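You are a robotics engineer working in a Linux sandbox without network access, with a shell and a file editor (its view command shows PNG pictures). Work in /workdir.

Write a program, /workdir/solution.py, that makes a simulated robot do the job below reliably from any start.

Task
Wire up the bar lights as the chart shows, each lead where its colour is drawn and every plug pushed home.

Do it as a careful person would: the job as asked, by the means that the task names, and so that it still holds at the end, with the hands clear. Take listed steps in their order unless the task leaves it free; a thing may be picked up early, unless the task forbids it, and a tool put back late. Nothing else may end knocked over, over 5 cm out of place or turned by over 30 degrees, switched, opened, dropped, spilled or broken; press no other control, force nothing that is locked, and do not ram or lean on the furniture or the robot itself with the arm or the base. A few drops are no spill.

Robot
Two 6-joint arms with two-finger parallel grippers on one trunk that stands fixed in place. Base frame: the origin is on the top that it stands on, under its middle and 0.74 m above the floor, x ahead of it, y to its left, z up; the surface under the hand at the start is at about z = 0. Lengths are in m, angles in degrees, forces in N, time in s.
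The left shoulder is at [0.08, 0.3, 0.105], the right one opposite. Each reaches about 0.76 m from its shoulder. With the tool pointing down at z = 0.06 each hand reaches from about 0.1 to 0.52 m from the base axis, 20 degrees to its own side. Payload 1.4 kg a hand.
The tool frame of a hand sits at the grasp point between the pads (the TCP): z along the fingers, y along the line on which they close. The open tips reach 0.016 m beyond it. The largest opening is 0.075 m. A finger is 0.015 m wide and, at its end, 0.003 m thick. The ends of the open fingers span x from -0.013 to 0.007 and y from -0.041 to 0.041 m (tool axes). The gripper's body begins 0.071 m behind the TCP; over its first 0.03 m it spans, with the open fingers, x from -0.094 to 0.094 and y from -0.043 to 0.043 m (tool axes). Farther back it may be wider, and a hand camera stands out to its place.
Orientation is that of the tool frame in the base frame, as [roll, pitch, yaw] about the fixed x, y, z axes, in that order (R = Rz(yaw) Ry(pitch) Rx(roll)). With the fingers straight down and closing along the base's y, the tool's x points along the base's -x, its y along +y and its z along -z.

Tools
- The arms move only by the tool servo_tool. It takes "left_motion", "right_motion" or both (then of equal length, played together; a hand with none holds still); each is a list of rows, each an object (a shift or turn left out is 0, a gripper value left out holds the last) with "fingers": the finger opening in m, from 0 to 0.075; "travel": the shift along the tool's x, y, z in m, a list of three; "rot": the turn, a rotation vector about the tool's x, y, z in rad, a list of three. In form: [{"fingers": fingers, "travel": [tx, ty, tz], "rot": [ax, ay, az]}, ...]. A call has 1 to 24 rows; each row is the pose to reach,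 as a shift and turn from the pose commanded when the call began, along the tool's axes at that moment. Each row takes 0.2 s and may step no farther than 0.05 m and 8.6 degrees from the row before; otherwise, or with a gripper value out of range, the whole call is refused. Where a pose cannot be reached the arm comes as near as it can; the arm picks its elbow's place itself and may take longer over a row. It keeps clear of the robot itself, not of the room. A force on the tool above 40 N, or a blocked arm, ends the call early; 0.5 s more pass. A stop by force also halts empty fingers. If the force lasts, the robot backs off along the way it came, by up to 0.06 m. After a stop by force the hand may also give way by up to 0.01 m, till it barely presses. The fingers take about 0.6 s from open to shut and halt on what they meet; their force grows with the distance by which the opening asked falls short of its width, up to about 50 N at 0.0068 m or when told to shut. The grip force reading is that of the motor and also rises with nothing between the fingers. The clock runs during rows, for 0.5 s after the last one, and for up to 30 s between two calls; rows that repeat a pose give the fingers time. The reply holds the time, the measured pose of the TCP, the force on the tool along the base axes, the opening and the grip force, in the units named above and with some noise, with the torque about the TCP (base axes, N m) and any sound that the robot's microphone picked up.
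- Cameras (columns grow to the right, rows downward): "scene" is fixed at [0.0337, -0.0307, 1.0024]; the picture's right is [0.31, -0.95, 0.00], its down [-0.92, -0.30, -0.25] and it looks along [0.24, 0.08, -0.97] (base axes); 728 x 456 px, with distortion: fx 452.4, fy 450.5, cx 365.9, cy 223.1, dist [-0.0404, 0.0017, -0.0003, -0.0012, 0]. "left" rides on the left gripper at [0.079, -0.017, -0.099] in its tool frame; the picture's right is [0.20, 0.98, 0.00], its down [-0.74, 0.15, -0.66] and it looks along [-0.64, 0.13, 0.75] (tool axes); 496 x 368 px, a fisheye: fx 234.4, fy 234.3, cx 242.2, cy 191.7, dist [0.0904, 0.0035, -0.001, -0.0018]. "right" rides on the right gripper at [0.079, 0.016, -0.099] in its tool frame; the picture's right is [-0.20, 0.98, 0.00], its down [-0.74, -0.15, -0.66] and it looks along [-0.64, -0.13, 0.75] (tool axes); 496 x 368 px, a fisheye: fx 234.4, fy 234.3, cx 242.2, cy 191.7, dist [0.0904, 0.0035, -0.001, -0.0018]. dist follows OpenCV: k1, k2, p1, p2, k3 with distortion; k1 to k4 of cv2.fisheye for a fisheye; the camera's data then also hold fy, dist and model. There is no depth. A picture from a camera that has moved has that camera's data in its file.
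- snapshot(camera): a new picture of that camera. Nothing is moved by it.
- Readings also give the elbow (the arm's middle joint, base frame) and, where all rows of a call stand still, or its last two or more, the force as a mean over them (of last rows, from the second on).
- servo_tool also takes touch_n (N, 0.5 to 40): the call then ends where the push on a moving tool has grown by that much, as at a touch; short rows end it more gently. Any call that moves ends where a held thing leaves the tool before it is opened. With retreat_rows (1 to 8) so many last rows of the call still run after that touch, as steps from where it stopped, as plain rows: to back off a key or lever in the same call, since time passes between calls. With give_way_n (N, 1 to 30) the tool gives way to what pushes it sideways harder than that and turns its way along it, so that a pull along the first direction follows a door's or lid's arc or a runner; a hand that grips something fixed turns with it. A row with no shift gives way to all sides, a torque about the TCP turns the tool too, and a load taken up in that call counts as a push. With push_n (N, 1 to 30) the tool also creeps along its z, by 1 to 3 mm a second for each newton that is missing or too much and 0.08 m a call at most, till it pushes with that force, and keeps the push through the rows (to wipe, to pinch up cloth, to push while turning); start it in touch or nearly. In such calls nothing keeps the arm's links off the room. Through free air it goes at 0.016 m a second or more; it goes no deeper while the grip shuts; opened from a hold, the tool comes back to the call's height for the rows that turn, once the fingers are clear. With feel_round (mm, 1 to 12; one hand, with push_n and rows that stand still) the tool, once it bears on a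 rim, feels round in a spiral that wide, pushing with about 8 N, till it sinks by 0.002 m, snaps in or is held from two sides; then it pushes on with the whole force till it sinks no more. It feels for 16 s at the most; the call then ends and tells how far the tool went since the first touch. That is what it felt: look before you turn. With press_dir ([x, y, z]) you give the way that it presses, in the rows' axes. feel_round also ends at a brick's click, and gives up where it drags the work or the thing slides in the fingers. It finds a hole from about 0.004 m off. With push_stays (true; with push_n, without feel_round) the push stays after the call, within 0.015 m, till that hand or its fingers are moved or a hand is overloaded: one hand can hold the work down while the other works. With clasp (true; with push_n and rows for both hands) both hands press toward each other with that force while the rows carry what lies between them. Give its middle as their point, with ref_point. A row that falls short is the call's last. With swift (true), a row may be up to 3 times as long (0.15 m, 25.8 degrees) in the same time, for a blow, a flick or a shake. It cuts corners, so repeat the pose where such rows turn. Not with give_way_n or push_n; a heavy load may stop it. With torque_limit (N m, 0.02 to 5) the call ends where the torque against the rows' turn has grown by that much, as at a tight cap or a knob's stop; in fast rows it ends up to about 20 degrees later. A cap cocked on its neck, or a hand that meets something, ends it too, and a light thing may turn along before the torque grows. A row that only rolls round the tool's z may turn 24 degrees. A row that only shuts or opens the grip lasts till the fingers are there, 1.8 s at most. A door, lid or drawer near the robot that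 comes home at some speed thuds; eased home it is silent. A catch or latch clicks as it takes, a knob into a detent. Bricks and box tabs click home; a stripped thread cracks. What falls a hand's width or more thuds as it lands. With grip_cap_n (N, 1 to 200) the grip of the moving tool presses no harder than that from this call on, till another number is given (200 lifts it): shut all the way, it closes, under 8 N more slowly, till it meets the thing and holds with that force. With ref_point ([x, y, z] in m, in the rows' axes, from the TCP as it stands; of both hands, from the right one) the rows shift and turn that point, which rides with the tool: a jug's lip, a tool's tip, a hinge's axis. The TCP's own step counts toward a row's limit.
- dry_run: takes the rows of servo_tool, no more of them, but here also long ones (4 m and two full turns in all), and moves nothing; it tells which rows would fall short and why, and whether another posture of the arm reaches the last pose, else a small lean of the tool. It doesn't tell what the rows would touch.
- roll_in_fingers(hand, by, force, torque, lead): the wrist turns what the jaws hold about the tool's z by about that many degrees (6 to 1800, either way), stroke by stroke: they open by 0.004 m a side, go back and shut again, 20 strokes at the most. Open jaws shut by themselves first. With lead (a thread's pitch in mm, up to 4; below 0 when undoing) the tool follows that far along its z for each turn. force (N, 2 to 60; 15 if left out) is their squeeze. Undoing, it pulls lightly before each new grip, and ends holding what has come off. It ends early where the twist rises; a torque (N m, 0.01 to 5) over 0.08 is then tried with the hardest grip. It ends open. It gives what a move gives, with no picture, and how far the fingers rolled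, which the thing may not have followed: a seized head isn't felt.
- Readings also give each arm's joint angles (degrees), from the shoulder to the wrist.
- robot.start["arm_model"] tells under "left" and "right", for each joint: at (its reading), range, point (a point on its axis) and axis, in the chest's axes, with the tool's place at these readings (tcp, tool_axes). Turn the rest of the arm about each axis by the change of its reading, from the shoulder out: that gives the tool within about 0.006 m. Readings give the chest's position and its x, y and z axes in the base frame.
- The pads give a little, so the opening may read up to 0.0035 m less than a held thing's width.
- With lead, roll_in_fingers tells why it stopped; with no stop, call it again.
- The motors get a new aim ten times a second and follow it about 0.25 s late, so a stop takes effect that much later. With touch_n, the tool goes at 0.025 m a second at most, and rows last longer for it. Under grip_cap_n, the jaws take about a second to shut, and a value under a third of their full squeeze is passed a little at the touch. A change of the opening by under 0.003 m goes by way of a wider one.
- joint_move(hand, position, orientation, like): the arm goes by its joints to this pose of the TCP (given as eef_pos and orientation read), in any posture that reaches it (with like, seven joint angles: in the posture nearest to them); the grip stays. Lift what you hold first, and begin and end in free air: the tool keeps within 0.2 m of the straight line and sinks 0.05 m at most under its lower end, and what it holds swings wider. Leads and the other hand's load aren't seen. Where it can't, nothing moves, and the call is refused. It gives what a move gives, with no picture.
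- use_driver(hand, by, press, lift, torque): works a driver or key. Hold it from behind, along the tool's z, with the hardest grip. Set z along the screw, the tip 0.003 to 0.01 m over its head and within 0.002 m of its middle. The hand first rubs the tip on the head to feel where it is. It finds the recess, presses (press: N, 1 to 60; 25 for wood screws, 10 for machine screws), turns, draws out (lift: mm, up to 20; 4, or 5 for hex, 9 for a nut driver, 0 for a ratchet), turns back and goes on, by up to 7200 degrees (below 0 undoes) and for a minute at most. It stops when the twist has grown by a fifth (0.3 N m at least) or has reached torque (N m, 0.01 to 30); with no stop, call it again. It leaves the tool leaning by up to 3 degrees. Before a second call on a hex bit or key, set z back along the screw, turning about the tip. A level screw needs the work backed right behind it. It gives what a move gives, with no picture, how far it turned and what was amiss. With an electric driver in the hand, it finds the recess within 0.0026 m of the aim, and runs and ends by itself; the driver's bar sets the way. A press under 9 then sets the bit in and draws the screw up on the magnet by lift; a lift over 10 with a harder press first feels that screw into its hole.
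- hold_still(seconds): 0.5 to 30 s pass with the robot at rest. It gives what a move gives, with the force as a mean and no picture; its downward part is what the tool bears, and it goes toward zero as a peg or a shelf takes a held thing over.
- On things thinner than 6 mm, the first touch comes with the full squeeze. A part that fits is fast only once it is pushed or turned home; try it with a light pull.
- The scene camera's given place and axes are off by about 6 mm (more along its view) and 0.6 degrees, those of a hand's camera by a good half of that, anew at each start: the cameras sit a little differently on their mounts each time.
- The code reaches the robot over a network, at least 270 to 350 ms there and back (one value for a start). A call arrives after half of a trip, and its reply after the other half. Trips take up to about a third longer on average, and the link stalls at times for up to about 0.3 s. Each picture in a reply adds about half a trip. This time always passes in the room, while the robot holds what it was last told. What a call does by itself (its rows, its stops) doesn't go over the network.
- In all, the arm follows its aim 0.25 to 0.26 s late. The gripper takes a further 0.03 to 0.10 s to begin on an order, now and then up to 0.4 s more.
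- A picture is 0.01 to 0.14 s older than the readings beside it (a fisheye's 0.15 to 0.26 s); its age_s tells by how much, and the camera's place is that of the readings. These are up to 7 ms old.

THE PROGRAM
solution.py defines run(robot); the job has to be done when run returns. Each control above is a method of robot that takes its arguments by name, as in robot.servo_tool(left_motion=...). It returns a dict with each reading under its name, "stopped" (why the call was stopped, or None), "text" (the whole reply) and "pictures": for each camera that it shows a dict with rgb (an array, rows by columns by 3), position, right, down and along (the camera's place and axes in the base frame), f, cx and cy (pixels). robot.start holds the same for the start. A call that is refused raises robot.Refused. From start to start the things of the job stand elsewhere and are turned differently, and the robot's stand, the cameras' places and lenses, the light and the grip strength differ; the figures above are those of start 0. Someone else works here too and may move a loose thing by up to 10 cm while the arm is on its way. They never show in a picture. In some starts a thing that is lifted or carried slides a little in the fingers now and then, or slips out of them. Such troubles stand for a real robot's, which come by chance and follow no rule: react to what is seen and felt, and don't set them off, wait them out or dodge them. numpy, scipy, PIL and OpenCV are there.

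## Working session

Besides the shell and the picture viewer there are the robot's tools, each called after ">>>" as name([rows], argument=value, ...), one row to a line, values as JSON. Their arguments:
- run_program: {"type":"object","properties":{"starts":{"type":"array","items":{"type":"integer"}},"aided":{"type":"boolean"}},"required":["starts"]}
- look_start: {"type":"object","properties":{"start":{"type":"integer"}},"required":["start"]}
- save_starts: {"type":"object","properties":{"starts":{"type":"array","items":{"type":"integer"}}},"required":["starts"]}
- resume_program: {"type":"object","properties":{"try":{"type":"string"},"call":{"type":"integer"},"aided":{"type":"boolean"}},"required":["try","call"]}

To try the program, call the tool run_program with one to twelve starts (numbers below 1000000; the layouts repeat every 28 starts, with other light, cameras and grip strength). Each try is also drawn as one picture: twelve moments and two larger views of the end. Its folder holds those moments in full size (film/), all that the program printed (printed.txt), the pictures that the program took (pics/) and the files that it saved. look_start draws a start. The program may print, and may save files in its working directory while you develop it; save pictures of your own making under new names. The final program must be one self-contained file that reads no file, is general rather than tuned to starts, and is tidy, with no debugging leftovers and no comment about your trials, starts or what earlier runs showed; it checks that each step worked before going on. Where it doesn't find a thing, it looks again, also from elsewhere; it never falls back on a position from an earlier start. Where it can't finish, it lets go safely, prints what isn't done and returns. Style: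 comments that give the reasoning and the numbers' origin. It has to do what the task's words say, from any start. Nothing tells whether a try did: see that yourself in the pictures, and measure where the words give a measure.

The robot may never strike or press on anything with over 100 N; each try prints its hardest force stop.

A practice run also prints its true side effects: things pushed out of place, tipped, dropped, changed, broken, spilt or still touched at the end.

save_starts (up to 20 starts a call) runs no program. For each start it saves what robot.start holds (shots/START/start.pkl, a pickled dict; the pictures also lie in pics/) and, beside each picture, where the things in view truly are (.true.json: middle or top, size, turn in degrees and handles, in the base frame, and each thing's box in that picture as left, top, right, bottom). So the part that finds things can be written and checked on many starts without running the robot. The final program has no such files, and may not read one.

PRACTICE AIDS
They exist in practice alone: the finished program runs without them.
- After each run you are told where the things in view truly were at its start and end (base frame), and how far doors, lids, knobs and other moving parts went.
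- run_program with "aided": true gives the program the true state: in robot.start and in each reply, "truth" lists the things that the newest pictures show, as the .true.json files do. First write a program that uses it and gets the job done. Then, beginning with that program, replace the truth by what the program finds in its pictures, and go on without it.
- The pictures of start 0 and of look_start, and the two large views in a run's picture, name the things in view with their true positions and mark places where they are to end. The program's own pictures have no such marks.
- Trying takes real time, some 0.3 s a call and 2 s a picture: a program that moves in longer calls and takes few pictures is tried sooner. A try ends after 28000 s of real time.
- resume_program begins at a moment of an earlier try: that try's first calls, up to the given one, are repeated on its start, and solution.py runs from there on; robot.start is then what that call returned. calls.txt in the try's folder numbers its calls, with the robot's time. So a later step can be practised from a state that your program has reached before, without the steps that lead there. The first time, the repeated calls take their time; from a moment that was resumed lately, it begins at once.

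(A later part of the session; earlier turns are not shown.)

```bash
cd /workdir && cat src/b_hand.py src/c_calib.py
```

```text
# ------------------------------------------------------------------ the hands

# What is calibrated for each arm, with the spread expected of it: six joint offsets (the readings
# are said to be 2 to 6 degrees off), the camera's shift and turn on its mount (about 3 mm, more
# along its view, and 0.3 degrees), how far three joints sag (rad for each m of lever), and the
# TCP's error in the start posture ("some millimetres").
ERROR_SPREAD = np.array([0.04] * 6 + [0.004] * 3 + [0.006] * 3 + [0.02] * 3 + [0.006] * 3)

# The joints' springs in N m a radian, from the torques that the readings give for a joint's lag.
STIFFNESS = np.array([80.0, 80.0, 80.0, 10.0, 10.0, 10.0])


class Hand:
    """One arm. Poses are true poses in the base frame unless they are named `read`."""

    def __init__(self, robot, name):
        self.robot, self.name = robot, name
        self.side = 1 if name == 'left' else -1
        self.chain = Chain(robot.start['arm_model'][name], np.array(robot.start['chest position']))
        self.errors = np.zeros(len(ERROR_SPREAD))
        self.snapped = False             # whether a snap was heard since this was last cleared
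        self.take(robot.start)
        # How the errors would move the TCP in the start posture; that part is taken out again.
        self.at_start = self.joint_effect(self.q, self.read_p)[:3]
        first = View(robot.start['pictures'][name])
        self.mount_p = self.read_R.T @ (first.p - self.read_p)
        self.mount_R = self.read_R.T @ first.R
        self.lens = first
        self.aim_p, self.aim_R, self.aim_gap = self.read_p, self.read_R, 0.075
        self.first_q = self.q
        self.finger_points = skin(FINGER, 0.005)
        camera = self.mount_p + CAMERA_SIZE * (np.indices((2, 2, 2)).reshape(3, -1).T - 0.5)
        self.body_points = np.vstack([skin(np.maximum(PALM, -0.13), 0.012), skin(camera, 0.012)])
        self.held = None                 # the plug in the fingers, in tool axes

    def take(self, reply):
        """Keep this arm's readings from a reply."""
        def value(key):
            return reply[f'{self.name}_{key}']
        self.reply = reply
        self.snapped |= any(key.startswith('heard') and 'snap' in key for key in reply)
        self.read_p = np.array(value('eef_pos'))
        self.read_R = Rotation.from_euler('xyz', value('orientation'), degrees=True).as_matrix()
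        self.q = np.radians(value('joint angles'))[Chain.JOINTS]
        self.gap = value('finger_gap')
        self.force = np.array(value('force'))

    def levers(self, q):
        """Levers of the hand's weight about shoulder, elbow and wrist."""
        _, _, axes, points = self.chain.forward(q)
        return np.cross(points[5] - points[1:4], -Z) @ axes[1]

    def offsets(self, q):
        return self.errors[:6] + np.r_[0, self.errors[12:15] * self.levers(q), 0, 0]

    def joint_effect(self, q, point):
        """How the joint offsets and sags shift and turn something that rides with the tool."""
        _, _, axes, points = self.chain.forward(q + self.offsets(q))
        joints = np.vstack([np.cross(axes, point - points).T, axes.T])
        return np.hstack([joints, np.zeros((6, 6)), joints[:, 1:4] * self.levers(q), np.zeros((6, 3))])

    def correction(self, q):
        """The rigid motion (R, t) that takes a read pose at these joint angles to the true one."""
        read_p, read_R, _, _ = self.chain.forward(q)
        p, R, _, _ = self.chain.forward(q + self.offsets(q))
        R = R @ read_R.T
        return R, p - R @ read_p + self.errors[15:] - self.at_start @ self.errors

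    @property
    def pose(self):
        R, t = self.correction(self.q)
        return R @ self.read_p + t, R @ self.read_R

    def place(self, view):
        """Give a view its calibrated pose. Returns how that pose (shift, turn) depends on the errors."""
        R, t = self.correction(view.q)
        view.tool_R = R @ view.read_R @ self.mount_R.T
        nominal = R @ view.read_p + t
        view.tool_p = nominal - view.tool_R @ self.mount_p
        view.p = nominal + view.tool_R @ self.errors[6:9]
        view.R = view.tool_R @ turn(self.errors[9:12]) @ self.mount_R
        effect = self.joint_effect(view.q, view.p)
        effect[:3] -= self.at_start
        effect[:, 6:12] = np.kron(np.eye(2), view.tool_R)
        effect[:3, 15:] = np.eye(3)
        return effect

    def look(self):
        view = View(self.robot.snapshot(camera=self.name)['pictures'][self.name])
        return self.adopt(view)

    def adopt(self, view):
        view.hand, view.q, view.gap, view.held = self, self.q, self.gap, self.held
        view.read_p, view.read_R = view.p, view.R
        self.place(view)
        return view

    def mounted_lens(self):
        """This hand's camera with its calibrated pose in the tool's axes."""
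        self.lens.p = self.mount_p + self.errors[6:9]
        self.lens.R = turn(self.errors[9:12]) @ self.mount_R
        return self.lens

    def open_view(self, gap, margin=10):
        """The part of this hand's pictures that its own gripper and the lens's rim leave free."""
        lens = self.mounted_lens()
        blocked = np.zeros(lens.rgb.shape[:2], np.uint8)
        solids = [FINGER * [1, s, 1] + [0, s * gap / 2, 0] for s in (1, -1)] + [PALM]
        for solid in solids:
            edges = (solid[:, None, None] + (solid[None, :, None] - solid[:, None, None])
                     * np.linspace(0, 1, 6)[:, None]).reshape(-1, 3)
            cv2.fillConvexPoly(blocked, cv2.convexHull(lens.pixels(edges).round().astype(np.int32)), 1)
        rows, columns = np.indices(blocked.shape)
        blocked[np.hypot(columns - lens.centre[0], rows - lens.centre[1]) > 270] = 1
        return ndimage.distance_transform_edt(blocked == 0) > margin

    def points(self, gap):
        """Points on the gripper, its camera and a plug that it holds, in tool axes."""
        parts = [(self.finger_points + gap / 2 * Y) * [1, side, 1] for side in (1, -1)]
        if self.held:
            parts.append(self.held.centre + np.outer([0, 0.012, 0.024], self.held.axis))
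        return np.vstack(parts + [self.body_points])

    def to_read(self, p, R, q):
        """The read pose at which the tool truly is at (p, R), its joint angles, and the miss."""
        for _ in range(2):
            turn_by, shift = self.correction(q)
            read_p, read_R = turn_by.T @ (p - shift), turn_by.T @ R
            q, miss = self.chain.inverse(read_p, read_R, q)
            if miss > 0.03:
                break
        return read_p, read_R, q, miss

    def reach(self, p, R, spare=3.0, bend=25.0):
        """Joint angles for a true pose, `spare` degrees inside their limits and with the elbow
        still bent by `bend` degrees; or None."""
        if np.linalg.norm(p - self.chain.points[1]) > 0.76:
            return None
        guess, bearing = self.first_q.copy(), heading_of(p - self.chain.points[0])
        guess[0], guess[5] = np.radians([-bearing, wrap(heading_of(np.cross(R[:, 1], Z)) - bearing)])
        _, _, q, miss = self.to_read(p, R, np.clip(guess, self.chain.low, self.chain.high))
        room = np.degrees(np.minimum(q - self.chain.low, self.chain.high - q))
        return q if miss < 0.001 and room.min() > spare and room[2] > bend else None

    def send(self, rows, **options):
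        """Play rows of (read position, read axes, opening) and keep track of the commanded pose.
        Returns whether they ran to their end."""
        for first in range(0, len(rows), 24):
            part = rows[first:first + 24]
            motion = [{'travel': (self.aim_R.T @ (p - self.aim_p)).tolist(),
                       'rot': turn_of(self.aim_R.T @ R).tolist(), 'fingers': float(gap)} for p, R, gap in part]
            reply = self.robot.servo_tool(**{f'{self.name}_motion': motion}, **options)
            self.take(reply)
            self.aim_p, self.aim_R, self.aim_gap = part[-1]
            if reply['stopped'] or any('out of reach' in key for key in reply):
                self.aim_p, self.aim_R = self.read_p, self.read_R
                return False
        return True

    def glide(self, aims, step, gap=None, **options):
        """Go through read poses in straight lines, `step` metres and at most 8 degrees a row."""
        gap = self.aim_gap if gap is None else gap
        rows, last_p, last_R = [], self.aim_p, self.aim_R
        for p, R in aims:
            swing = turn_of(last_R.T @ R)
            count = int(max(np.linalg.norm(p - last_p) / step, np.degrees(np.linalg.norm(swing)) / 8)) + 1
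            rows += [(last_p + (p - last_p) * k / count, last_R @ turn(swing * k / count), gap)
                     for k in range(1, count + 1)]
            last_p, last_R = p, R
        return self.send(rows, **options)

    def move(self, *poses, step=0.02, gap=None, **options):
        """Go through true poses in straight lines."""
        return self.glide([self.to_read(p, R, self.q)[:2] for p, R in poses], step, gap, **options)

    def press(self, stages, point, step=0.02):
        """Go through stages of (true position, axes, force), pressing with that force at `point`.
        Led there by position alone, the soft wrist would tip by about a degree for each newton and
        cock a plug in its socket; so each joint is aimed as far beyond its place as its spring needs."""
        aims = []
        for p, R, force in stages:
            q = self.to_read(p, R, self.q)[2]
            _, _, axes, pivots = self.chain.forward(q)
            q = q + np.cross(axes, point - pivots) @ force / STIFFNESS
            aims.append(self.chain.forward(np.clip(q, self.chain.low, self.chain.high))[:2])
        return self.glide(aims, step)

    def travel(self, p, R, boxes, gap=None):
        """Go to a true pose in free air by the joints, arching over `boxes` where needed."""
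        gap = self.aim_gap if gap is None else gap
        goal = self.reach(p, R, 0.0, 0.0)
        if goal is None:
            goal = self.to_read(p, R, self.q)[2]
        points, share = self.points(max(gap, self.gap)), np.linspace(0, 1, 25)[:, None]
        options = []
        for arch in np.radians([0, 4, 8, 13, 20]):               # made by raising the shoulder
            path = self.q + (goal - self.q) * share - arch * np.sin(np.pi * share) ** 0.7 * np.eye(6)[1]
            room = []
            for q in path:
                (at, axes), (turn_by, shift) = self.chain.forward(q)[:2], self.correction(q)
                room.append(clearance((at + points @ axes.T) @ turn_by.T + shift, boxes))
            options.append((min(room), path))
            if min(room) >= min(0.015, room[0] - 0.002, room[-1] - 0.002):
                break
        # Rows as long as allowed; a little over half of that with a lead trailing behind.
        step, aims = 0.028 if self.held else 0.045, [(self.aim_p, self.aim_R)]
        path = max(options, key=lambda option: option[0])[1]
        fine = [self.chain.forward(a + (b - a) * k)[:2] for a, b in zip(path, path[1:])
                for k in np.arange(1, 6) / 5]
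        for pose, ahead in zip(fine, fine[1:]):
            if (np.linalg.norm(ahead[0] - aims[-1][0]) > step
                    or np.degrees(np.linalg.norm(turn_of(aims[-1][1].T @ ahead[1]))) > 8):
                aims.append(pose)
        return self.glide(aims[1:] + fine[-1:], step, gap)

    def fingers(self, gap, **options):
        return self.send([(self.aim_p, self.aim_R, gap)], **options)

# ------------------------------------------------------------------ self-calibration

def feature_tracks(views):
    """Corners of the room, the devices and the chart, each followed through three or more views."""
    sift, matcher = cv2.SIFT_create(1200, contrastThreshold=0.02), cv2.BFMatcher()
    found = []
    for view in views:
        grey = cv2.cvtColor(view.rgb, cv2.COLOR_RGB2GRAY)
        keys, words = sift.detectAndCompute(grey, view.hand.open_view(view.gap).astype(np.uint8))
        # OpenCV's SIFT reports places a quarter pixel too far right and down.
        found.append((view.bearings(np.array([k.pt for k in keys]) - 0.25), words))
    parent = {}

    def root(a):
        while parent.setdefault(a, a) != a:
            a = parent[a]
        return a

    for i, (rays_i, words_i) in enumerate(found):
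        for j, (rays_j, words_j) in enumerate(found[:i]):
            pairs = np.array([(m.queryIdx, m.trainIdx)
                              for m, n in matcher.knnMatch(words_i, words_j, k=2)
                              if m.distance < 0.7 * n.distance])
            if len(pairs) < 15:
                continue
            a, b = rays_i[pairs[:, 0]], rays_j[pairs[:, 1]]
            _, good = cv2.findEssentialMat(a[:, :2] / a[:, 2:], b[:, :2] / b[:, 2:], np.eye(3),
                                           cv2.RANSAC, 0.99, 0.005, 200)
            if good is not None and good.sum() >= 14:
                for m, n in pairs[good.ravel() > 0]:
                    parent[root((i, m))] = root((j, n))
    groups = {}
    for member in list(parent):
        groups.setdefault(root(member), []).append(member)
    return [[(i, found[i][0][k]) for i, k in group] for group in groups.values()
            if len(group) >= 3 and len({i for i, _ in group}) == len(group)]


def crossing(origins, rays):
    """The point nearest to several rays."""
    across = np.eye(3) - rays[:, :, None] * rays[:, None, :]
    return np.linalg.solve(across.sum(0) + 1e-9 * np.eye(3), np.einsum('nij,nj->i', across, origins))


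def fingertip_rays(hand, views):
    """The fingertips' places on the tool, each with its bearing in the hand's camera. In the mean of
    several pictures the room blurs away and the dark fingers stay."""
    mean = np.mean([v.rgb[..., 0] for v in views if v.hand is hand], axis=0).astype(np.float32)
    found, zoom = [], 4
    for side in (1, -1):
        tip = FINGERTIP + side * (hand.gap / 2 + 0.0015) * Y
        left, top = hand.mounted_lens().pixels(tip).round().astype(int) - 26
        patch = cv2.resize(mean[top:top + 52, left:left + 52], None, fx=zoom, fy=zoom,
                           interpolation=cv2.INTER_CUBIC)
        level = (np.percentile(patch[-8 * zoom:], 10) + np.median(patch[:20 * zoom])) / 2
        parts, _ = ndimage.label(patch < level)
        rows, columns = np.nonzero(parts == np.bincount(parts[-1], parts[-1] > 0).argmax())
        # A finger is a narrow wedge that enters the patch from below and ends within it.
        if rows.min() > 0 and len(rows) < 0.3 * patch.size:
            end = np.array([columns[rows < rows.min() + 2 * zoom].mean() + 0.5, rows.min()])
            found.append((tip, hand.lens.bearings(end / zoom - 0.5 + [left, top])[0]))
    return found


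def calibrate(hands, views):
    """Bundle adjustment of both arms' errors (see Hand.errors) and of the tracked points.
    Returns the share of sightings that the result explains within a pixel."""
    tracks = feature_tracks(views)
    if len(tracks) < 60:
        return 0.0
    of_view = np.array([i for track in tracks for i, _ in track])
    of_point = np.array([k for k, track in enumerate(tracks) for _ in track])
    bearing = np.array([ray for track in tracks for _, ray in track])
    size = len(ERROR_SPREAD)
    prior = np.tile(ERROR_SPREAD, len(hands)) ** -2.0
    fingertips = [fingertip_rays(hand, views) for hand in hands]
    points = None
    for step in range(25):
        effect = np.zeros((len(views), 6, size * len(hands)))
        for i, view in enumerate(views):
            first = size * hands.index(view.hand)
            effect[i, :, first:first + size] = view.hand.place(view)
        origin = np.array([v.p for v in views])[of_view]
        ray = np.einsum('nij,nj->ni', np.array([v.R for v in views])[of_view], bearing)
        if points is None:
            points = np.empty((len(tracks), 3))
            for k in range(len(tracks)):
                o, d = origin[of_point == k], ray[of_point == k]
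                points[k] = crossing(o, d)
                if ((points[k] - o) * d).sum(1).min() < 0.08 or np.linalg.norm(points[k]) > 4:
                    points[k] = o.mean(0) + 1.5 * d.mean(0)      # too little parallax: far away
        reach = np.linalg.norm(points[of_point] - origin, axis=1)
        seen = (points[of_point] - origin) / reach[:, None]
        miss = (seen - ray) * views[0].focal[0]
        off = np.linalg.norm(miss, axis=1)
        # Outliers fade out as the tolerance shrinks from 20 px (5 degrees) to under one.
        weight = 1.0 / (1 + (off / max(0.7, 20 * 0.7**step)) ** 2)
        by_point = (np.eye(3) - seen[:, :, None] * seen[:, None, :]) / reach[:, None, None]
        by_turn = np.cross(np.eye(3), ray[:, None, :])
        A = views[0].focal[0] * np.concatenate([-by_point, by_turn], 2) @ effect[of_view]
        B = views[0].focal[0] * by_point
        At, Bt = (weight[:, None, None] * M.transpose(0, 2, 1) for M in (A, B))
        V = np.tile(2.0 * np.eye(3), (len(tracks), 1, 1))       # damps points without parallax
        W, g = np.zeros((len(tracks), A.shape[2], 3)), np.zeros((len(tracks), 3))
        np.add.at(V, of_point, Bt @ B)
        np.add.at(W, of_point, At @ B)
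        np.add.at(g, of_point, np.einsum('nij,nj->ni', Bt, miss))
        V = np.linalg.inv(V)
        errors = np.concatenate([hand.errors for hand in hands])
        normal = (At @ A).sum(0) + np.diag(prior) - (W @ V @ W.transpose(0, 2, 1)).sum(0)
        slope = (np.einsum('nij,nj->i', At, miss) + prior * errors
                 - np.einsum('nij,nj->i', W @ V, g))
        for k, hand in enumerate(hands):
            # The fingertips tie the camera to the tool, and count as much as 400 other sightings.
            lens, mount, gain = hand.mounted_lens(), slice(size * k + 6, size * k + 12), 20 * views[0].focal[0]
            for tip, tip_bearing in fingertips[k]:
                to_tip, tip_ray = unit(tip - lens.p), lens.R @ tip_bearing
                across = (np.eye(3) - np.outer(to_tip, to_tip)) / np.linalg.norm(tip - lens.p)
                J = gain * np.hstack([-across, np.cross(np.eye(3), tip_ray)])
                normal[mount, mount] += J.T @ J
                slope[mount] += J.T @ (gain * (to_tip - tip_ray))
        change = -np.linalg.solve(normal, slope)
        shift = -np.einsum('nij,nj->ni', V, g + change @ W)
        points += shift * np.minimum(1, 0.3 / (np.linalg.norm(shift, axis=1) + 1e-9))[:, None]
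        for hand, part in zip(hands, np.split(errors + change, len(hands))):
            hand.errors = part
    for view in views:
        view.hand.place(view)
    return float((off < 1.0).mean())
```

```bash
cd /workdir && cat src/d_vision.py src/d2_chart.py
```

```text
# ------------------------------------------------------------------ seeing sockets

def free_part(view):
    """1 where the view shows the room, 0 where it shows its own gripper."""
    if not hasattr(view, 'free'):
        view.free = view.hand.open_view(view.gap, 3).astype(np.float32)
    return view.free


def upright_grid(x, ys, zs):
    return np.stack(np.broadcast_arrays(x, ys[None, :], zs[:, None]), -1)


def ring_map(view, x, ys, zs):
    """How much each place of an upright plane looks like a socket (0 to 1): a dark hole in an even
    grey ring of 16 mm on an even face, which may be lighter or darker than the ring."""
    grid, step = upright_grid(x, ys, zs), abs(ys[1] - ys[0])
    image = np.log(view.sample(view.rgb.astype(np.float32), grid) + 25)
    half = int(0.0112 / step)
    radius = np.hypot(*np.mgrid[-half:half + 1, -half:half + 1]) * step
    means, scatter = [], 0.004                                   # the floor stands for the grain
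    for inner, outer in ((-1, 0.002), (0.004, 0.007), (0.009, 0.011)):
        zone = ((radius > inner) & (radius <= outer)).astype(np.float32)
        zone /= zone.sum()
        means.append(cv2.filter2D(image, -1, zone))
        if inner > 0:
            scatter = scatter + (cv2.filter2D(image**2, -1, zone) - means[-1] ** 2).mean(-1)
    hole, ring, face = means
    contrast = np.maximum((ring - hole).mean(-1), 0) * np.sqrt(((ring - face) ** 2).mean(-1))
    seen = cv2.erode(view.sample(free_part(view), grid), np.ones(radius.shape, np.uint8)) > 0.9
    return contrast / (contrast + scatter) * seen


def ring_ray(view, socket, reach=0.005):
    """The ray from a camera to the socket near a given place, or None where it shows none."""
    offsets = np.arange(-reach - 0.012, reach + 0.012, 0.0004)
    score = ring_map(view, socket[0], socket[1] + offsets, socket[2] + offsets)
    score *= np.hypot(offsets[None, :], offsets[:, None]) < reach
    if score.max() < 0.55:
        return None
    row, column = ndimage.center_of_mass(np.maximum(score - 0.85 * score.max(), 0))
    return unit(socket + [0, offsets[0] + 0.0004 * column, offsets[0] + 0.0004 * row] - view.p)


def faces_front(view, point):
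    """Whether a view is near and square enough to a device's front to make out its socket."""
    way = point - view.p
    return np.linalg.norm(way) < 0.42 and unit(way)[0] > 0.55 and way @ view.R[:, 2] > 0


def find_sockets(views):
    """The eight sockets from left to right, or None. Every view votes along its rays for the depth
    of the devices' fronts; the best plane's peaks are then triangulated one by one."""
    ys, zs, middle = np.arange(0.6, -0.6, -0.001), np.arange(-0.02, 0.1, 0.001), 0.46
    maps = [ring_map(v, middle, ys, zs) ** 2 for v in views]
    best = None
    for x in np.arange(0.40, 0.54, 0.002):
        votes = np.zeros((len(zs), len(ys)), np.float32)
        for view, scores in zip(views, maps):
            k = (middle - view.p[0]) / (x - view.p[0])
            shift = [(1 - k) * (ys[0] - view.p[1]) * 1000, (1 - k) * (view.p[2] - zs[0]) * 1000]
            votes += cv2.warpAffine(scores, np.c_[k * np.eye(2), shift], votes.shape[::-1],
                                    flags=cv2.INTER_LINEAR | cv2.WARP_INVERSE_MAP)
        votes = cv2.GaussianBlur(votes, (0, 0), 1.0)
        level = np.sort(votes, 1)[:, -40:].sum(1).argmax()      # the sockets are all at one height
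        line = votes[max(level - 4, 0):level + 5].max(0)
        peaks = np.flatnonzero(line == ndimage.maximum_filter1d(line, 61))
        peaks = np.sort(peaks[np.argsort(-line[peaks])[:8]])
        if best is None or line[peaks].sum() > best[0]:
            best = line[peaks].sum(), [np.array([x, ys[i], zs[level]]) for i in peaks]
    sockets = []
    for guess in best[1]:
        sights = [(v.p, ring_ray(v, guess, 0.007)) for v in views if faces_front(v, guess)]
        sights = [s for s in sights if s[1] is not None]
        if len(sights) < 2:
            return None
        # A ray square to the front, through the guess, holds the depth where the views are alike.
        origins, rays = map(np.array, zip(*sights))
        hits = origins + rays * ((guess[0] - origins[:, 0]) / rays[:, 0])[:, None]
        wide = np.linalg.norm(rays - rays.mean(0), axis=1).max() > 0.15
        sockets.append(crossing(origins, rays) if wide else hits.mean(0))
    sockets = np.array(sockets)
    dimmer = -np.diff(sockets[2:6, 1])                           # the dimmer's four are evenly spaced
    return sockets if len(sockets) == 8 and np.ptp(dimmer) < 0.004 else None


# ------------------------------------------------------------------ seeing plugs

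def colour_map(view, colour):
    """How surely each pixel has a lead's colour (0 to 1), from its ratios of red and blue to green.
    The limits lie about midway between the leads and the brown table or the grey things."""
    maps = view.__dict__.setdefault('colour_maps', {})
    if colour not in maps:
        r, g, b = np.moveaxis(np.log(view.rgb.astype(np.float32) + 12), -1, 0)
        margin = {'red': np.minimum(r - g - 0.62, r - b - 0.62),
                  'green': np.minimum(g - r - 0.16, g - b - 0.1),
                  'blue': np.minimum(b - r - 0.36, b - g - 0.18),
                  'yellow': np.minimum(g - b - 0.5, 0.5 - (r - g))}[colour]
        maps[colour] = np.clip(0.5 + margin / 0.3, 0, 1)
    return maps[colour]


class Plug:
    """A plug's body: its middle and the way its pin points."""

    def __init__(self, colour, centre, axis, score=0.0, view=None):
        self.colour, self.centre, self.axis = colour, centre, axis
        self.score, self.view = score, view

    @property
    def heading(self):
        return heading_of(self.axis)

    @property
    def front(self):
        return self.centre + self.axis * BODY_LENGTH / 2


def outline(eye, centre, axis):
    """Points on the silhouette of a plug's body as seen from `eye`, and their outward normals.
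    Takes arrays of plugs; the points run along the last axis but one."""
    sight = unit(centre - eye)
    across = unit(np.cross(axis, sight))
    onward = np.cross(sight, across)                             # the axis as it looks from the eye
    squash = np.abs((axis * sight).sum(-1, keepdims=True))       # the end faces look like ellipses
    points, normals = [], []
    for end in (1, -1):
        middle = centre + end * axis * BODY_LENGTH / 2
        rim = end * onward * squash + np.sign((axis * sight).sum(-1, keepdims=True)) * (
            -end * sight * np.sqrt(1 - squash**2))
        for angle in np.radians([-62, -42, -24, -8, 8, 24, 42, 62]):
            c, s = np.cos(angle), np.sin(angle)
            points.append(middle + BODY_RADIUS * (c * rim + s * across))
            normals.append(unit(end * c * onward + s * squash * across))
        for k in np.linspace(-0.42, 0.42, 7):
            points.append(centre + axis * k * BODY_LENGTH + end * BODY_RADIUS * across)
            normals.append(end * across)
    return np.stack(points, -2), np.stack(normals, -2)


def plug_scores(view, colour, centre, axis):
    """How well arrays of supposed plugs fit a view (up to 1), and how much of each it shows."""
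    colours, free = colour_map(view, colour), free_part(view)
    points, normals = outline(view.p, centre, axis)
    inside = view.sample(colours, points - 0.0018 * normals)
    outside = view.sample(colours, points + 0.0022 * normals)
    shown = view.sample(free, points)
    # Just beyond the outline the boot has the lead's colour and the metal pin hasn't.
    beyond = np.array([0.0015, 0.003, 0.0045])[:, None]
    pin, boot = (view.sample(colours, points[:, k:k + 2].mean(1)[:, None]
                             + normals[:, k:k + 2].mean(1)[:, None] * beyond).mean(1) for k in (3, 18))
    filled = view.sample(colours, centre[:, None] + axis[:, None] * np.array([[-0.009], [0], [0.009]]))
    edge = (inside * (1 - 0.7 * outside)).mean(1)
    return 0.6 * edge + 0.2 * filled.mean(1) + 0.2 * (boot - pin), shown.mean(1)


def fit_outline(views, colour, pose_of, spread, reach=0.003):
    """Fit the body's outline to the coloured patch in the views. `pose_of` gives the middle and axis
    for some parameters, which start at 0 and are expected within `spread`. Returns the parameters and
    the share of the visible outline that ends on an edge."""
    spread = np.asarray(spread, float)
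    params, share = np.zeros(len(spread)), 0.0
    for search in (reach, reach, 0.002, 0.0015, 0.0012, 0.0012):
        rows, misses, count = [], [], 0
        for view in views:
            points, normals = outline(view.p, *pose_of(params))
            depth = np.linspace(-search - 0.001, search + 0.001, 33)
            probes = points[:, None] + normals[:, None] * depth[:, None]
            profile = view.sample(colour_map(view, colour), probes)
            usable = view.sample(free_part(view), probes)[:, 12:21].min(1) > 0.5
            fall = np.maximum(profile[:, :-1] - profile[:, 1:], 0) ** 2
            edge = fall @ (depth[:-1] + depth[1:]) / 2 / (fall.sum(1) + 1e-9)
            good = usable & (profile[:, :12].max(1) - profile[:, -12:].min(1) > 0.5)
            slopes = [((outline(view.p, *pose_of(params + d))[0] - points) * normals).sum(1) / d.sum()
                      for d in np.diag(spread * 0.01)]
            rows.append(np.array(slopes).T[good])
            misses.append(edge[good])
            count += usable.sum()
        J, miss = np.vstack(rows), np.concatenate(misses)
        weight = 1 / (0.0004**2 * (1 + (miss / (0.4 * search)) ** 2))
        params += np.linalg.solve(J.T * weight @ J + np.diag(spread**-2),
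                                  J.T * weight @ miss - params * spread**-2)
        share = (np.abs(miss) < 0.0008).sum() / max(count, 8)
    return params, share


def plugs_on_table(view, colour, front_x):
    """Plugs of one colour that lie on the table in this view, best first."""
    mask = colour_map(view, colour) * free_part(view) > 0.5
    thickness = ndimage.distance_transform_edt(mask)
    rows, columns = np.nonzero((thickness >= 2) & (thickness > 0.75 * ndimage.maximum_filter(thickness, 5)))
    if not len(rows):
        return []
    spots = view.on_plane(np.c_[columns, rows], 2, BODY_RADIUS)
    distance = np.linalg.norm(spots - view.p, axis=1)
    radius = thickness[rows, columns] * distance / view.focal[0]
    keep = ((spots - view.p) @ view.R[:, 2] > 0) & (distance < 0.5) & (spots[:, 0] < front_x + 0.04)
    keep &= (radius > 0.0036) & (radius < 0.016)                 # a cable is 2 mm in radius
    cells = np.unique(np.round(spots[keep] / 0.002), axis=0) * 0.002
    if not len(cells):
        return []
    cells = cells[::len(cells) // 600 + 1]
    cells[:, 2] = BODY_RADIUS
    headings = np.arange(0, 360, 15.0)
    centre = np.repeat(cells, len(headings), 0)
    axis = np.tile([along_heading(h) for h in headings], (len(cells), 1))
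    score, shown = plug_scores(view, colour, centre, axis)
    score[shown < 0.7] = 0
    plugs = []
    for _ in range(5):
        i = score.argmax()
        if score[i] < 0.55:
            break

        def pose_of(d, c=centre[i], h=heading_of(axis[i])):
            return c + [d[0], d[1], 0], along_heading(h + d[2])

        params, share = fit_outline([view], colour, pose_of, [0.005, 0.005, 15])
        c, a = pose_of(params)
        fit = plug_scores(view, colour, c[None], a[None])[0][0]
        if share > 0.45 and fit > 0.6 and all(np.linalg.norm(c - p.centre) > 0.01 for p in plugs):
            plugs.append(Plug(colour, c, a, float(fit), view))
        offset = centre - centre[i]
        score[(np.abs(offset @ a) < 0.02) & (np.abs(offset @ np.cross(Z, a)) < 0.008)] = 0
    return sorted(plugs, key=lambda p: -p.score)



def measure_held(view, held):
    """The plug in the fingers as this view shows it, in tool axes, or None. The pads fix it sideways,
    but it may have slid or tipped between them."""
    above = np.cross(held.axis, Y) * np.sign(-held.axis[0])

    def pose_of(d):
        centre = held.centre + d[0] * held.axis + d[1] * above + d[2] * Y
        return view.tool_p + view.tool_R @ centre, view.tool_R @ turn(d[3] * Y + d[4] * above) @ held.axis

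    params, share = fit_outline([view], held.colour, pose_of, [0.002, 0.001, 0.0008, 0.035, 0.015], 0.002)
    note('   held fit', params[:3] * 1000, np.degrees(params[3:]), share) #DEV
    if share < 0.45:
        starts = np.array([[a, b, 0, tip, 0] for a in np.arange(-0.009, 0.01, 0.003)
                           for b in np.arange(-0.006, 0.0061, 0.0015) for tip in np.arange(-0.4, 0.41, 0.1)])
        scores = plug_scores(view, held.colour, *map(np.array, zip(*map(pose_of, starts))))[0]
        start = starts[(scores - np.linalg.norm(starts * [4, 8, 0, 0.1, 0], axis=1)).argmax()]
        params, share = fit_outline([view], held.colour, lambda d: pose_of(start + d),
                                    [0.003, 0.002, 0.0008, 0.1, 0.015])
        params += start
        note('   held refit', params[:3] * 1000, np.degrees(params[3:]), share) #DEV
    if share < 0.45:
        return None
    centre, axis = pose_of(params)
    return Plug(held.colour, view.tool_R.T @ (centre - view.tool_p), view.tool_R.T @ axis)


def standing_out(view, colour, place):
    """How far the plug in a socket is short of home, or None where the view shows no plug there."""
    shorts = np.arange(-0.003, 0.017, 0.001)
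    centres = place - np.outer(shorts + BODY_LENGTH / 2, X)
    scores = plug_scores(view, colour, centres, np.tile(X, (len(shorts), 1)))[0]
    best = scores.argmax()
    params, share = fit_outline([view], colour, lambda d: (centres[best] + d, X), [0.004, 0.002, 0.0005])
    note('   standing out', colour, round(scores[best], 2), (shorts[best] - params[0]) * 1000, params * 1000, share) #DEV
    return shorts[best] - params[0] if scores[best] > 0.45 and share > 0.25 else None


def read_chart(views, front_x):
    return ['red', 'green', 'red', 'green', 'blue', 'yellow', 'yellow', 'blue']
```

```bash
cd /workdir && sed -n 1,330p src/e_job.py
```

```text
# ------------------------------------------------------------------ the job

# Where each hand looks from, as (x, y, z, heading, lean, roll) for the left one; the right one
# mirrors it. They span the arm's working postures, so that every joint's offset shows.
SURVEY = ((0.36, 0.30, 0.16, 0, 30, 0), (0.42, 0.08, 0.20, -10, 75, 0), (0.33, 0.05, 0.16, 0, 35, 0),
          (0.40, 0.00, 0.13, 0, 30, -15), (0.38, -0.07, 0.10, 0, 30, -20), (0.30, 0.05, 0.14, -60, 15, 0),
          (0.22, 0.08, 0.13, 0, 0, 0), (0.33, 0.17, 0.13, 0, 0, 0), (0.38, 0.30, 0.10, 0, 30, 0))
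# These look down on all of the table that the arm reaches, along and across.
SEARCH = ((0.39, 0.05, 0.12, 0, 12, -10), (0.26, 0.05, 0.13, 0, 0, 0), (0.24, 0.25, 0.13, 0, 0, 0),
          (0.40, 0.27, 0.12, 0, 5, 0), (0.33, 0.42, 0.13, 20, 5, 0), (0.34, 0.16, 0.12, -90, 10, 0),
          (0.20, 0.08, 0.12, -100, 5, 0), (0.37, 0.00, 0.12, -80, 15, 0))
PARKED = (0.26, 0.40, 0.14, 20, 10, 0)
HOVER = 0.06                             # lifts a carried plug over those that are in their sockets
WIDE = 0.075


class Setback(Exception):
    """A step didn't work out; its plug is then looked for and tried again."""


class Socket:
    def __init__(self, number, place, colour):
        self.number, self.place, self.colour = number, place, colour
        self.filled, self.tries = False, 0

    def __str__(self):
        return f'socket {self.number + 1} from the left ({self.colour})'


class Grip:
    """One way to take a plug from the table. `at` is the place of the fingertips' corner from the
    body's middle, and `skew` how far the hand's heading is off the plug's (180: back to front)."""

    def __init__(self, plug, at, lean, roll, skew, gap):
        self.style = at, lean, roll, skew, gap
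        self.gap = gap
        self.R = attitude(plug.heading + skew, lean, roll)
        self.ahead = along_heading(plug.heading + skew)
        self.up = np.cross(self.ahead, self.R[:, 1])
        # The pads' middle is 5 mm ahead of their corner, and has to lie on the plug's axis.
        self.corner = (plug.centre + (at + 0.005) * plug.axis * np.sign(plug.axis @ self.ahead)
                       - 0.005 * self.ahead)

    def pose(self, height, gap=None):
        """The tool's pose with the lower fingertip at `height` over the table."""
        spread = (self.gap if gap is None else gap) / 2 + 0.003
        lowest = BODY_RADIUS - spread * abs(self.R[2, 1])
        return self.corner + self.up * (height - lowest) / self.up[2] - self.R @ FINGERTIP, self.R

    def swept(self):
        """Points where a cable would get under the fingers or between them and the plug."""
        along, across, height = np.meshgrid(np.linspace(-0.004, 0.013, 6),
                                            np.linspace(0.0095, self.gap / 2 + 0.005, 4), [-0.004, 0.003])
        points = self.corner + along[..., None] * self.ahead + height[..., None] * Z
        return np.stack([points + side * across[..., None] * np.cross(Z, self.ahead) for side in (1, -1)])


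def grip_styles():
    """All ways to grip, the best first, with their costs. Only the plain ones, which cost under 1,
    leave the plug so that it can go straight into a socket; the others call for laying it down again."""
    styles = []
    for at, lean, roll, skew, gap in itertools.product(
            (GRIP_AT, GRIP_AT - 0.003, -0.003, 0.004), (LEAN, 20, 6), (0, 12, -12, 24, -24, 36, -36),
            (0, 18, -18, 180, 162, 198), (0.03, 0.021)):
        plain = at <= GRIP_AT and lean == LEAN and abs(roll) <= 12 and abs(skew) < 90
        cost = ((not plain) + (roll / 40) ** 2 + 0.4 * (skew % 180 != 0) + 0.4 * (skew > 90)
                + 0.15 * (gap < 0.03) + 0.15 * (at != GRIP_AT) + 0.002 * abs(lean - 20) * (not plain))
        styles.append((cost, plain, (at, lean, roll, skew, gap)))
    return sorted(styles, key=lambda style: style[0])


def plain_hold(colour):
    """A plug in tool axes as the plain grip leaves it."""
    R = attitude(0, LEAN)
    return Plug(colour, FINGERTIP + R.T @ [-GRIP_AT, 0, BODY_RADIUS], R.T @ X)


def levelled(held, heading, roll=0.0):
    """Tool axes in which the held plug lies level and points along `heading`."""
    axis = held.axis
    if axis[0] > 0:                                              # gripped back to front
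        axis, heading = -axis, heading + 180
    lean = np.degrees(np.arctan2(axis[2], -axis[0]))
    R = attitude(heading, lean, roll)
    return turn(np.cross(R @ axis, along_heading(heading))) @ R


class Job:
    def __init__(self, robot):
        self.robot = robot
        self.hands = [Hand(robot, 'left'), Hand(robot, 'right')]
        self.sockets, self.devices = [], []
        self.loose = []                  # plugs believed to lie on the table
        self.views = []                  # the latest pictures, the newest first
        self.failed = []                 # grips that didn't work, as (where, style)
        self.styles = grip_styles()
        self.working = None              # the hand that isn't parked

    # ---------------------------------------------------------- getting about

    def solids(self):
        """The devices, the chart behind them, and the plugs in place with the start of their cables."""
        return self.devices + [(s.place - [0.06, 0.007, 0.012], s.place + [0, 0.007, 0.007])
                               for s in self.sockets if s.filled]

    def travel(self, hand, p, R, gap=None):
        """Take a hand somewhere, well above whatever lies on the table, with the other one parked."""
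        if self.working not in (None, hand):
            self.park(self.working)
        self.working = hand
        layer = (np.array([-2, -2, -1.0]), np.array([2, 2, 0.04]))
        for _ in range(2):
            arrived = hand.travel(p, R, self.solids() + [layer], gap)
            self.check_hold(hand)
            if arrived:
                return
        raise Setback('the arm was stopped on its way')

    def go_to(self, hand, x, y, z, heading, lean, roll):
        self.travel(hand, np.array([x, y * hand.side, z]),
                    attitude(heading * hand.side, lean, roll * hand.side), WIDE)

    def park(self, hand):
        self.go_to(hand, *PARKED)
        self.working = None

    @staticmethod
    def check_hold(hand):
        if hand.held and hand.gap < 0.007:
            raise Setback('the plug slipped out of the fingers')

    def let_go(self, hand):
        """Open the fingers and rise, having first lowered anything that they hold onto the table."""
        p, R = hand.pose
        if hand.held and hand.gap > 0.007:
            if self.sockets and p[0] > self.front_x - 0.06:
                p = p - 0.035 * X
                hand.move((p, R))
            lowest = (p + hand.points(hand.gap) @ R.T)[:, 2].min()
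            hand.move((p - lowest * Z, R), step=0.01, touch_n=8)
        hand.held = None
        hand.aim_p, hand.aim_R = hand.read_p, hand.read_R
        hand.fingers(max(hand.gap, 0.024))
        p, R = hand.pose
        rise = 0.07 - (p + R @ FINGERTIP)[2]
        if rise > 0.005:
            hand.move((p + rise * unit(Z - R[:, 1] * R[2, 1]), R))

    # ---------------------------------------------------------- looking

    def survey(self):
        """Calibrate both arms, and find the sockets, their colours on the chart, and the plugs."""
        views = [hand.adopt(View(self.robot.start['pictures'][hand.name])) for hand in self.hands]
        for shift in ([0, 0, 0], [-0.03, 0.04, 0.01], [0.01, 0.08, 0.02]):
            for hand in self.hands:
                for pose in SURVEY:
                    self.go_to(hand, *np.add(pose[:3], shift), *pose[3:])
                    views.append(hand.look())
                    keep(views[-1], 'survey') #DEV
            explained = calibrate(self.hands, views)
            places = find_sockets(views) if explained > 0.6 else None
            colours = read_chart(views, places[:, 0].mean()) if places is not None else None
            note('survey', explained, places, colours, [h.errors for h in self.hands]) #DEV
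            if colours:
                break
            views = views[-2 * len(SURVEY):]
        else:
            raise Setback("the sockets and the chart couldn't be made out")
        self.sockets = [Socket(*each) for each in zip(range(8), places, colours)]
        self.front_x = np.median(places[:, 0])
        for first, last, left, right, crown in DEVICES:
            x, _, z = places[first:last + 1].mean(0)
            low = np.array([x, places[last, 1] - right, -0.1])
            high = np.array([x + 0.12, places[first, 1] + left, z + ABOVE_SOCKET])
            self.devices += [(low, high)] + [(low + 0.012 * X, high + crown * Z)] * (crown > 0)
        self.devices.append((np.array([self.front_x + 0.11, -1, -0.1]), np.array([2, 1, 0.3])))
        for view in views:
            if view.tool_R[2, 2] < -0.8:
                self.notice(view)

    def look(self, hand):
        view = hand.look()
        keep(view, 'look') #DEV
        self.notice(view)
        return view

    def notice(self, view):
        """Bring what is known of the loose plugs up to date with a view."""
        self.views = [view] + self.views[:15]
        for colour in {s.colour for s in self.sockets if not s.filled}:
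            decoys = [s.place - 0.014 * X for s in self.sockets if s.filled and s.colour == colour]
            if view.held and view.held.colour == colour:
                decoys.append(view.tool_p + view.tool_R @ view.held.centre)
            seen = [plug for plug in plugs_on_table(view, colour, self.front_x)
                    if clearance(plug.centre, self.devices) > 0.003
                    and all(np.linalg.norm(np.cross(unit(plug.centre - view.p), decoy - view.p)) > 0.016
                            for decoy in decoys)]
            for old in [plug for plug in self.loose if plug.colour == colour]:
                again = [plug for plug in seen if np.linalg.norm(plug.centre - old.centre) < 0.012]
                distance = np.linalg.norm(old.centre - view.p)
                if again and distance > max(0.2, np.linalg.norm(old.centre - old.view.p)):
                    seen.remove(again[0])                        # it was seen from nearer before
                    continue
                score, shown = plug_scores(view, colour, old.centre[None], old.axis[None])
                if again or (distance < 0.3 and shown[0] > 0.95 and score[0] < 0.2):
                    self.loose.remove(old)
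            self.loose += seen
        note('   loose', *[f'{p.colour[0]}({p.centre[0]*1000:.0f},{p.centre[1]*1000:.0f},{p.heading:.0f}|{p.score:.2f})' for p in self.loose]) #DEV

    def loose_plugs(self, colour):
        """The likeliest plugs of a colour, no more than it has empty sockets."""
        wanted = sum(s.colour == colour and not s.filled for s in self.sockets)
        return sorted((p for p in self.loose if p.colour == colour), key=lambda p: -p.score)[:wanted]

    def search(self, colour, count=1):
        """Look over the table until so many plugs of a colour are known."""
        for hand in sorted(self.hands, key=lambda hand: hand is not self.working):
            for pose in SEARCH:
                if len(self.loose_plugs(colour)) >= count:
                    return
                self.go_to(hand, *pose)
                self.look(hand)

    def clutter(self, points, plug=None):
        """For each point on the table, how surely a lead other than this plug's body is there, by the
        newest picture that shows it. 0.05 stands for a place that no picture shows."""
        flat = points.reshape(-1, 3)
        flat = np.vstack([flat, np.zeros((-len(flat) % 100, 3))]).reshape(-1, 100, 3)
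        known = np.full((len(COLOURS),) + flat.shape[:2], np.nan)
        for view in self.views:
            way = flat - view.p
            shown = (view.sample(free_part(view), flat) > 0.9) & (np.linalg.norm(way, axis=-1) < 0.33)
            shown &= unit(way)[..., 2] < -0.45
            behind = np.zeros(shown.shape, bool)
            if plug:
                for k in np.linspace(-0.012, 0.012, 7):
                    behind |= np.linalg.norm(np.cross(unit(way), plug.centre + k * plug.axis - view.p),
                                             axis=-1) < BODY_RADIUS + 0.0025
            for values, colour in zip(known, COLOURS):
                fresh = shown & np.isnan(values)
                if fresh.any() and not (view.held and view.held.colour == colour):
                    values[fresh] = ((view.sample(colour_map(view, colour), flat) > 0.5) & ~behind)[fresh]
            if not np.isnan(known[:, flat.any(-1)]).any():
                break
        return np.nan_to_num(known, nan=0.05).max(0).ravel()[:points.size // 3].reshape(points.shape[:-1])

    # ---------------------------------------------------------- picking up and laying down

    def way_in(self, hand, socket, held):
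        """The tool's axes in which this hand can push that plug into a socket, or None. Rolling the
        hand about the plug brings sockets on the far side within reach."""
        for roll in (0, 10, 20, 30):
            R = levelled(held, 0, -roll * hand.side)
            p = socket.place - R @ held.front
            if (held.axis[0] < 0 and hand.reach(p, R, 5.0, 52.0) is not None
                    and clearance(p + hand.points(0.014)[:-3 if hand.held else None] @ R.T, self.devices) > 0.001):
                return R
        return None

    def choose_grip(self, plug, socket):
        """The hand and grip that take a plug most safely, if possible so as to serve its socket."""
        serves = {hand: socket is not None and self.way_in(hand, socket, plain_hold(plug.colour)) is not None
                  for hand in self.hands}
        best, solids = (np.inf, None, None), self.solids()
        for cost, plain, style in self.styles:
            if cost >= best[0]:
                break
            grip = Grip(plug, *style)
            cost += sum(0.4 + 0.6 * (style == tried) for where, tried in self.failed
                        if np.linalg.norm(where - plug.centre) < 0.015 and tried[0] == style[0])
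            stages = [(grip.pose(height), gap) for height, gap in
                      ((0, grip.gap), (0.02, grip.gap), (0.04, grip.gap), (HOVER, grip.gap + 0.016))]
            rooms = {hand: min(clearance(p + hand.points(gap) @ R.T, solids) for (p, R), gap in stages)
                     for hand in self.hands}
            if max(rooms.values()) < 0.001:
                continue
            cost += 3 * min(1.0, 6 * self.clutter(grip.swept(), plug).mean())
            for hand, room in rooms.items():
                total = (cost + (plain and not serves[hand]) + 150 * max(0.007 - room, 0)
                         + 0.1 * (hand is not self.working) + 0.5 * max(-plug.centre[1] * hand.side, 0))
                if room > 0.001 and total < best[0] and all(
                        hand.reach(*stages[k][0]) is not None for k in (0, -1)):
                    best = total, hand, grip
        if best[1] is None:
            raise Setback('no hand can get at the plug')
        note('  grip', best[1].name, best[2].style, round(best[0], 2)) #DEV
        return best[1:]

    def pick_up(self, plug, socket):
        """Take a loose plug, judged afresh from right above it. Returns the hand that holds it."""
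        for look in range(4):
            hand, grip = self.choose_grip(plug, socket)
            (p, R), (now_p, now_R) = grip.pose(HOVER), hand.pose
            if look and np.linalg.norm(p - now_p) < 0.02 and np.linalg.norm(turn_of(R @ now_R.T)) < 0.25:
                break
            self.travel(hand, p, R, grip.gap + 0.016)
            view = self.look(hand)
            seen = [p for p in self.loose if p.view is view and p.colour == plug.colour]
            if plug in self.loose:
                self.loose.remove(plug)
            if not seen or min(np.linalg.norm(p.centre - plug.centre) for p in seen) > 0.04:
                raise Setback("the plug isn't where it was")
            plug = min(seen, key=lambda p: np.linalg.norm(p.centre - plug.centre))
        else:
            raise Setback('no steady view of the plug')
        self.failed.append((plug.centre, grip.style))            # struck out again below
        hand.move(grip.pose(0.045), grip.pose(0.016), gap=grip.gap)
        show(hand, 'low') #DEV
        lag = grip.pose(0.016)[0] - hand.pose[0]

        # A second view from lower down gives the plug's height, and so the table's, as this arm has it.
        def pose_of(d):
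            return plug.centre + d[:3], unit(along_heading(plug.heading + d[3]) + d[4] * Z)

        low = hand.look()
        keep(low, 'low') #DEV
        params, share = fit_outline([plug.view, low], plug.colour, pose_of, [0.004, 0.004, 0.003, 5, 0.02])
        note('   stereo', params[:3] * 1000, params[3:], share, pose_of(params)[0] * 1000) #DEV
        if fit_outline([low], plug.colour, lambda d: pose_of(params + d), [0.001] * 3 + [2, 0.01])[1] < 0.3:
            raise Setback('the plug has moved')
        self.loose.remove(plug)
        plug = Plug(plug.colour, *pose_of(params))
        grip = Grip(Plug(plug.colour, plug.centre, along_heading(plug.heading)), *grip.style)

        # The fingertips bear lightly on the table, so that the pads reach below the plug's middle.
        sink, lag = 0.002 + max(params[2], 0), lag * [1, 1, 0]
        p, R = grip.pose(-sink)
        hand.move((p + lag, R), step=0.007)
```

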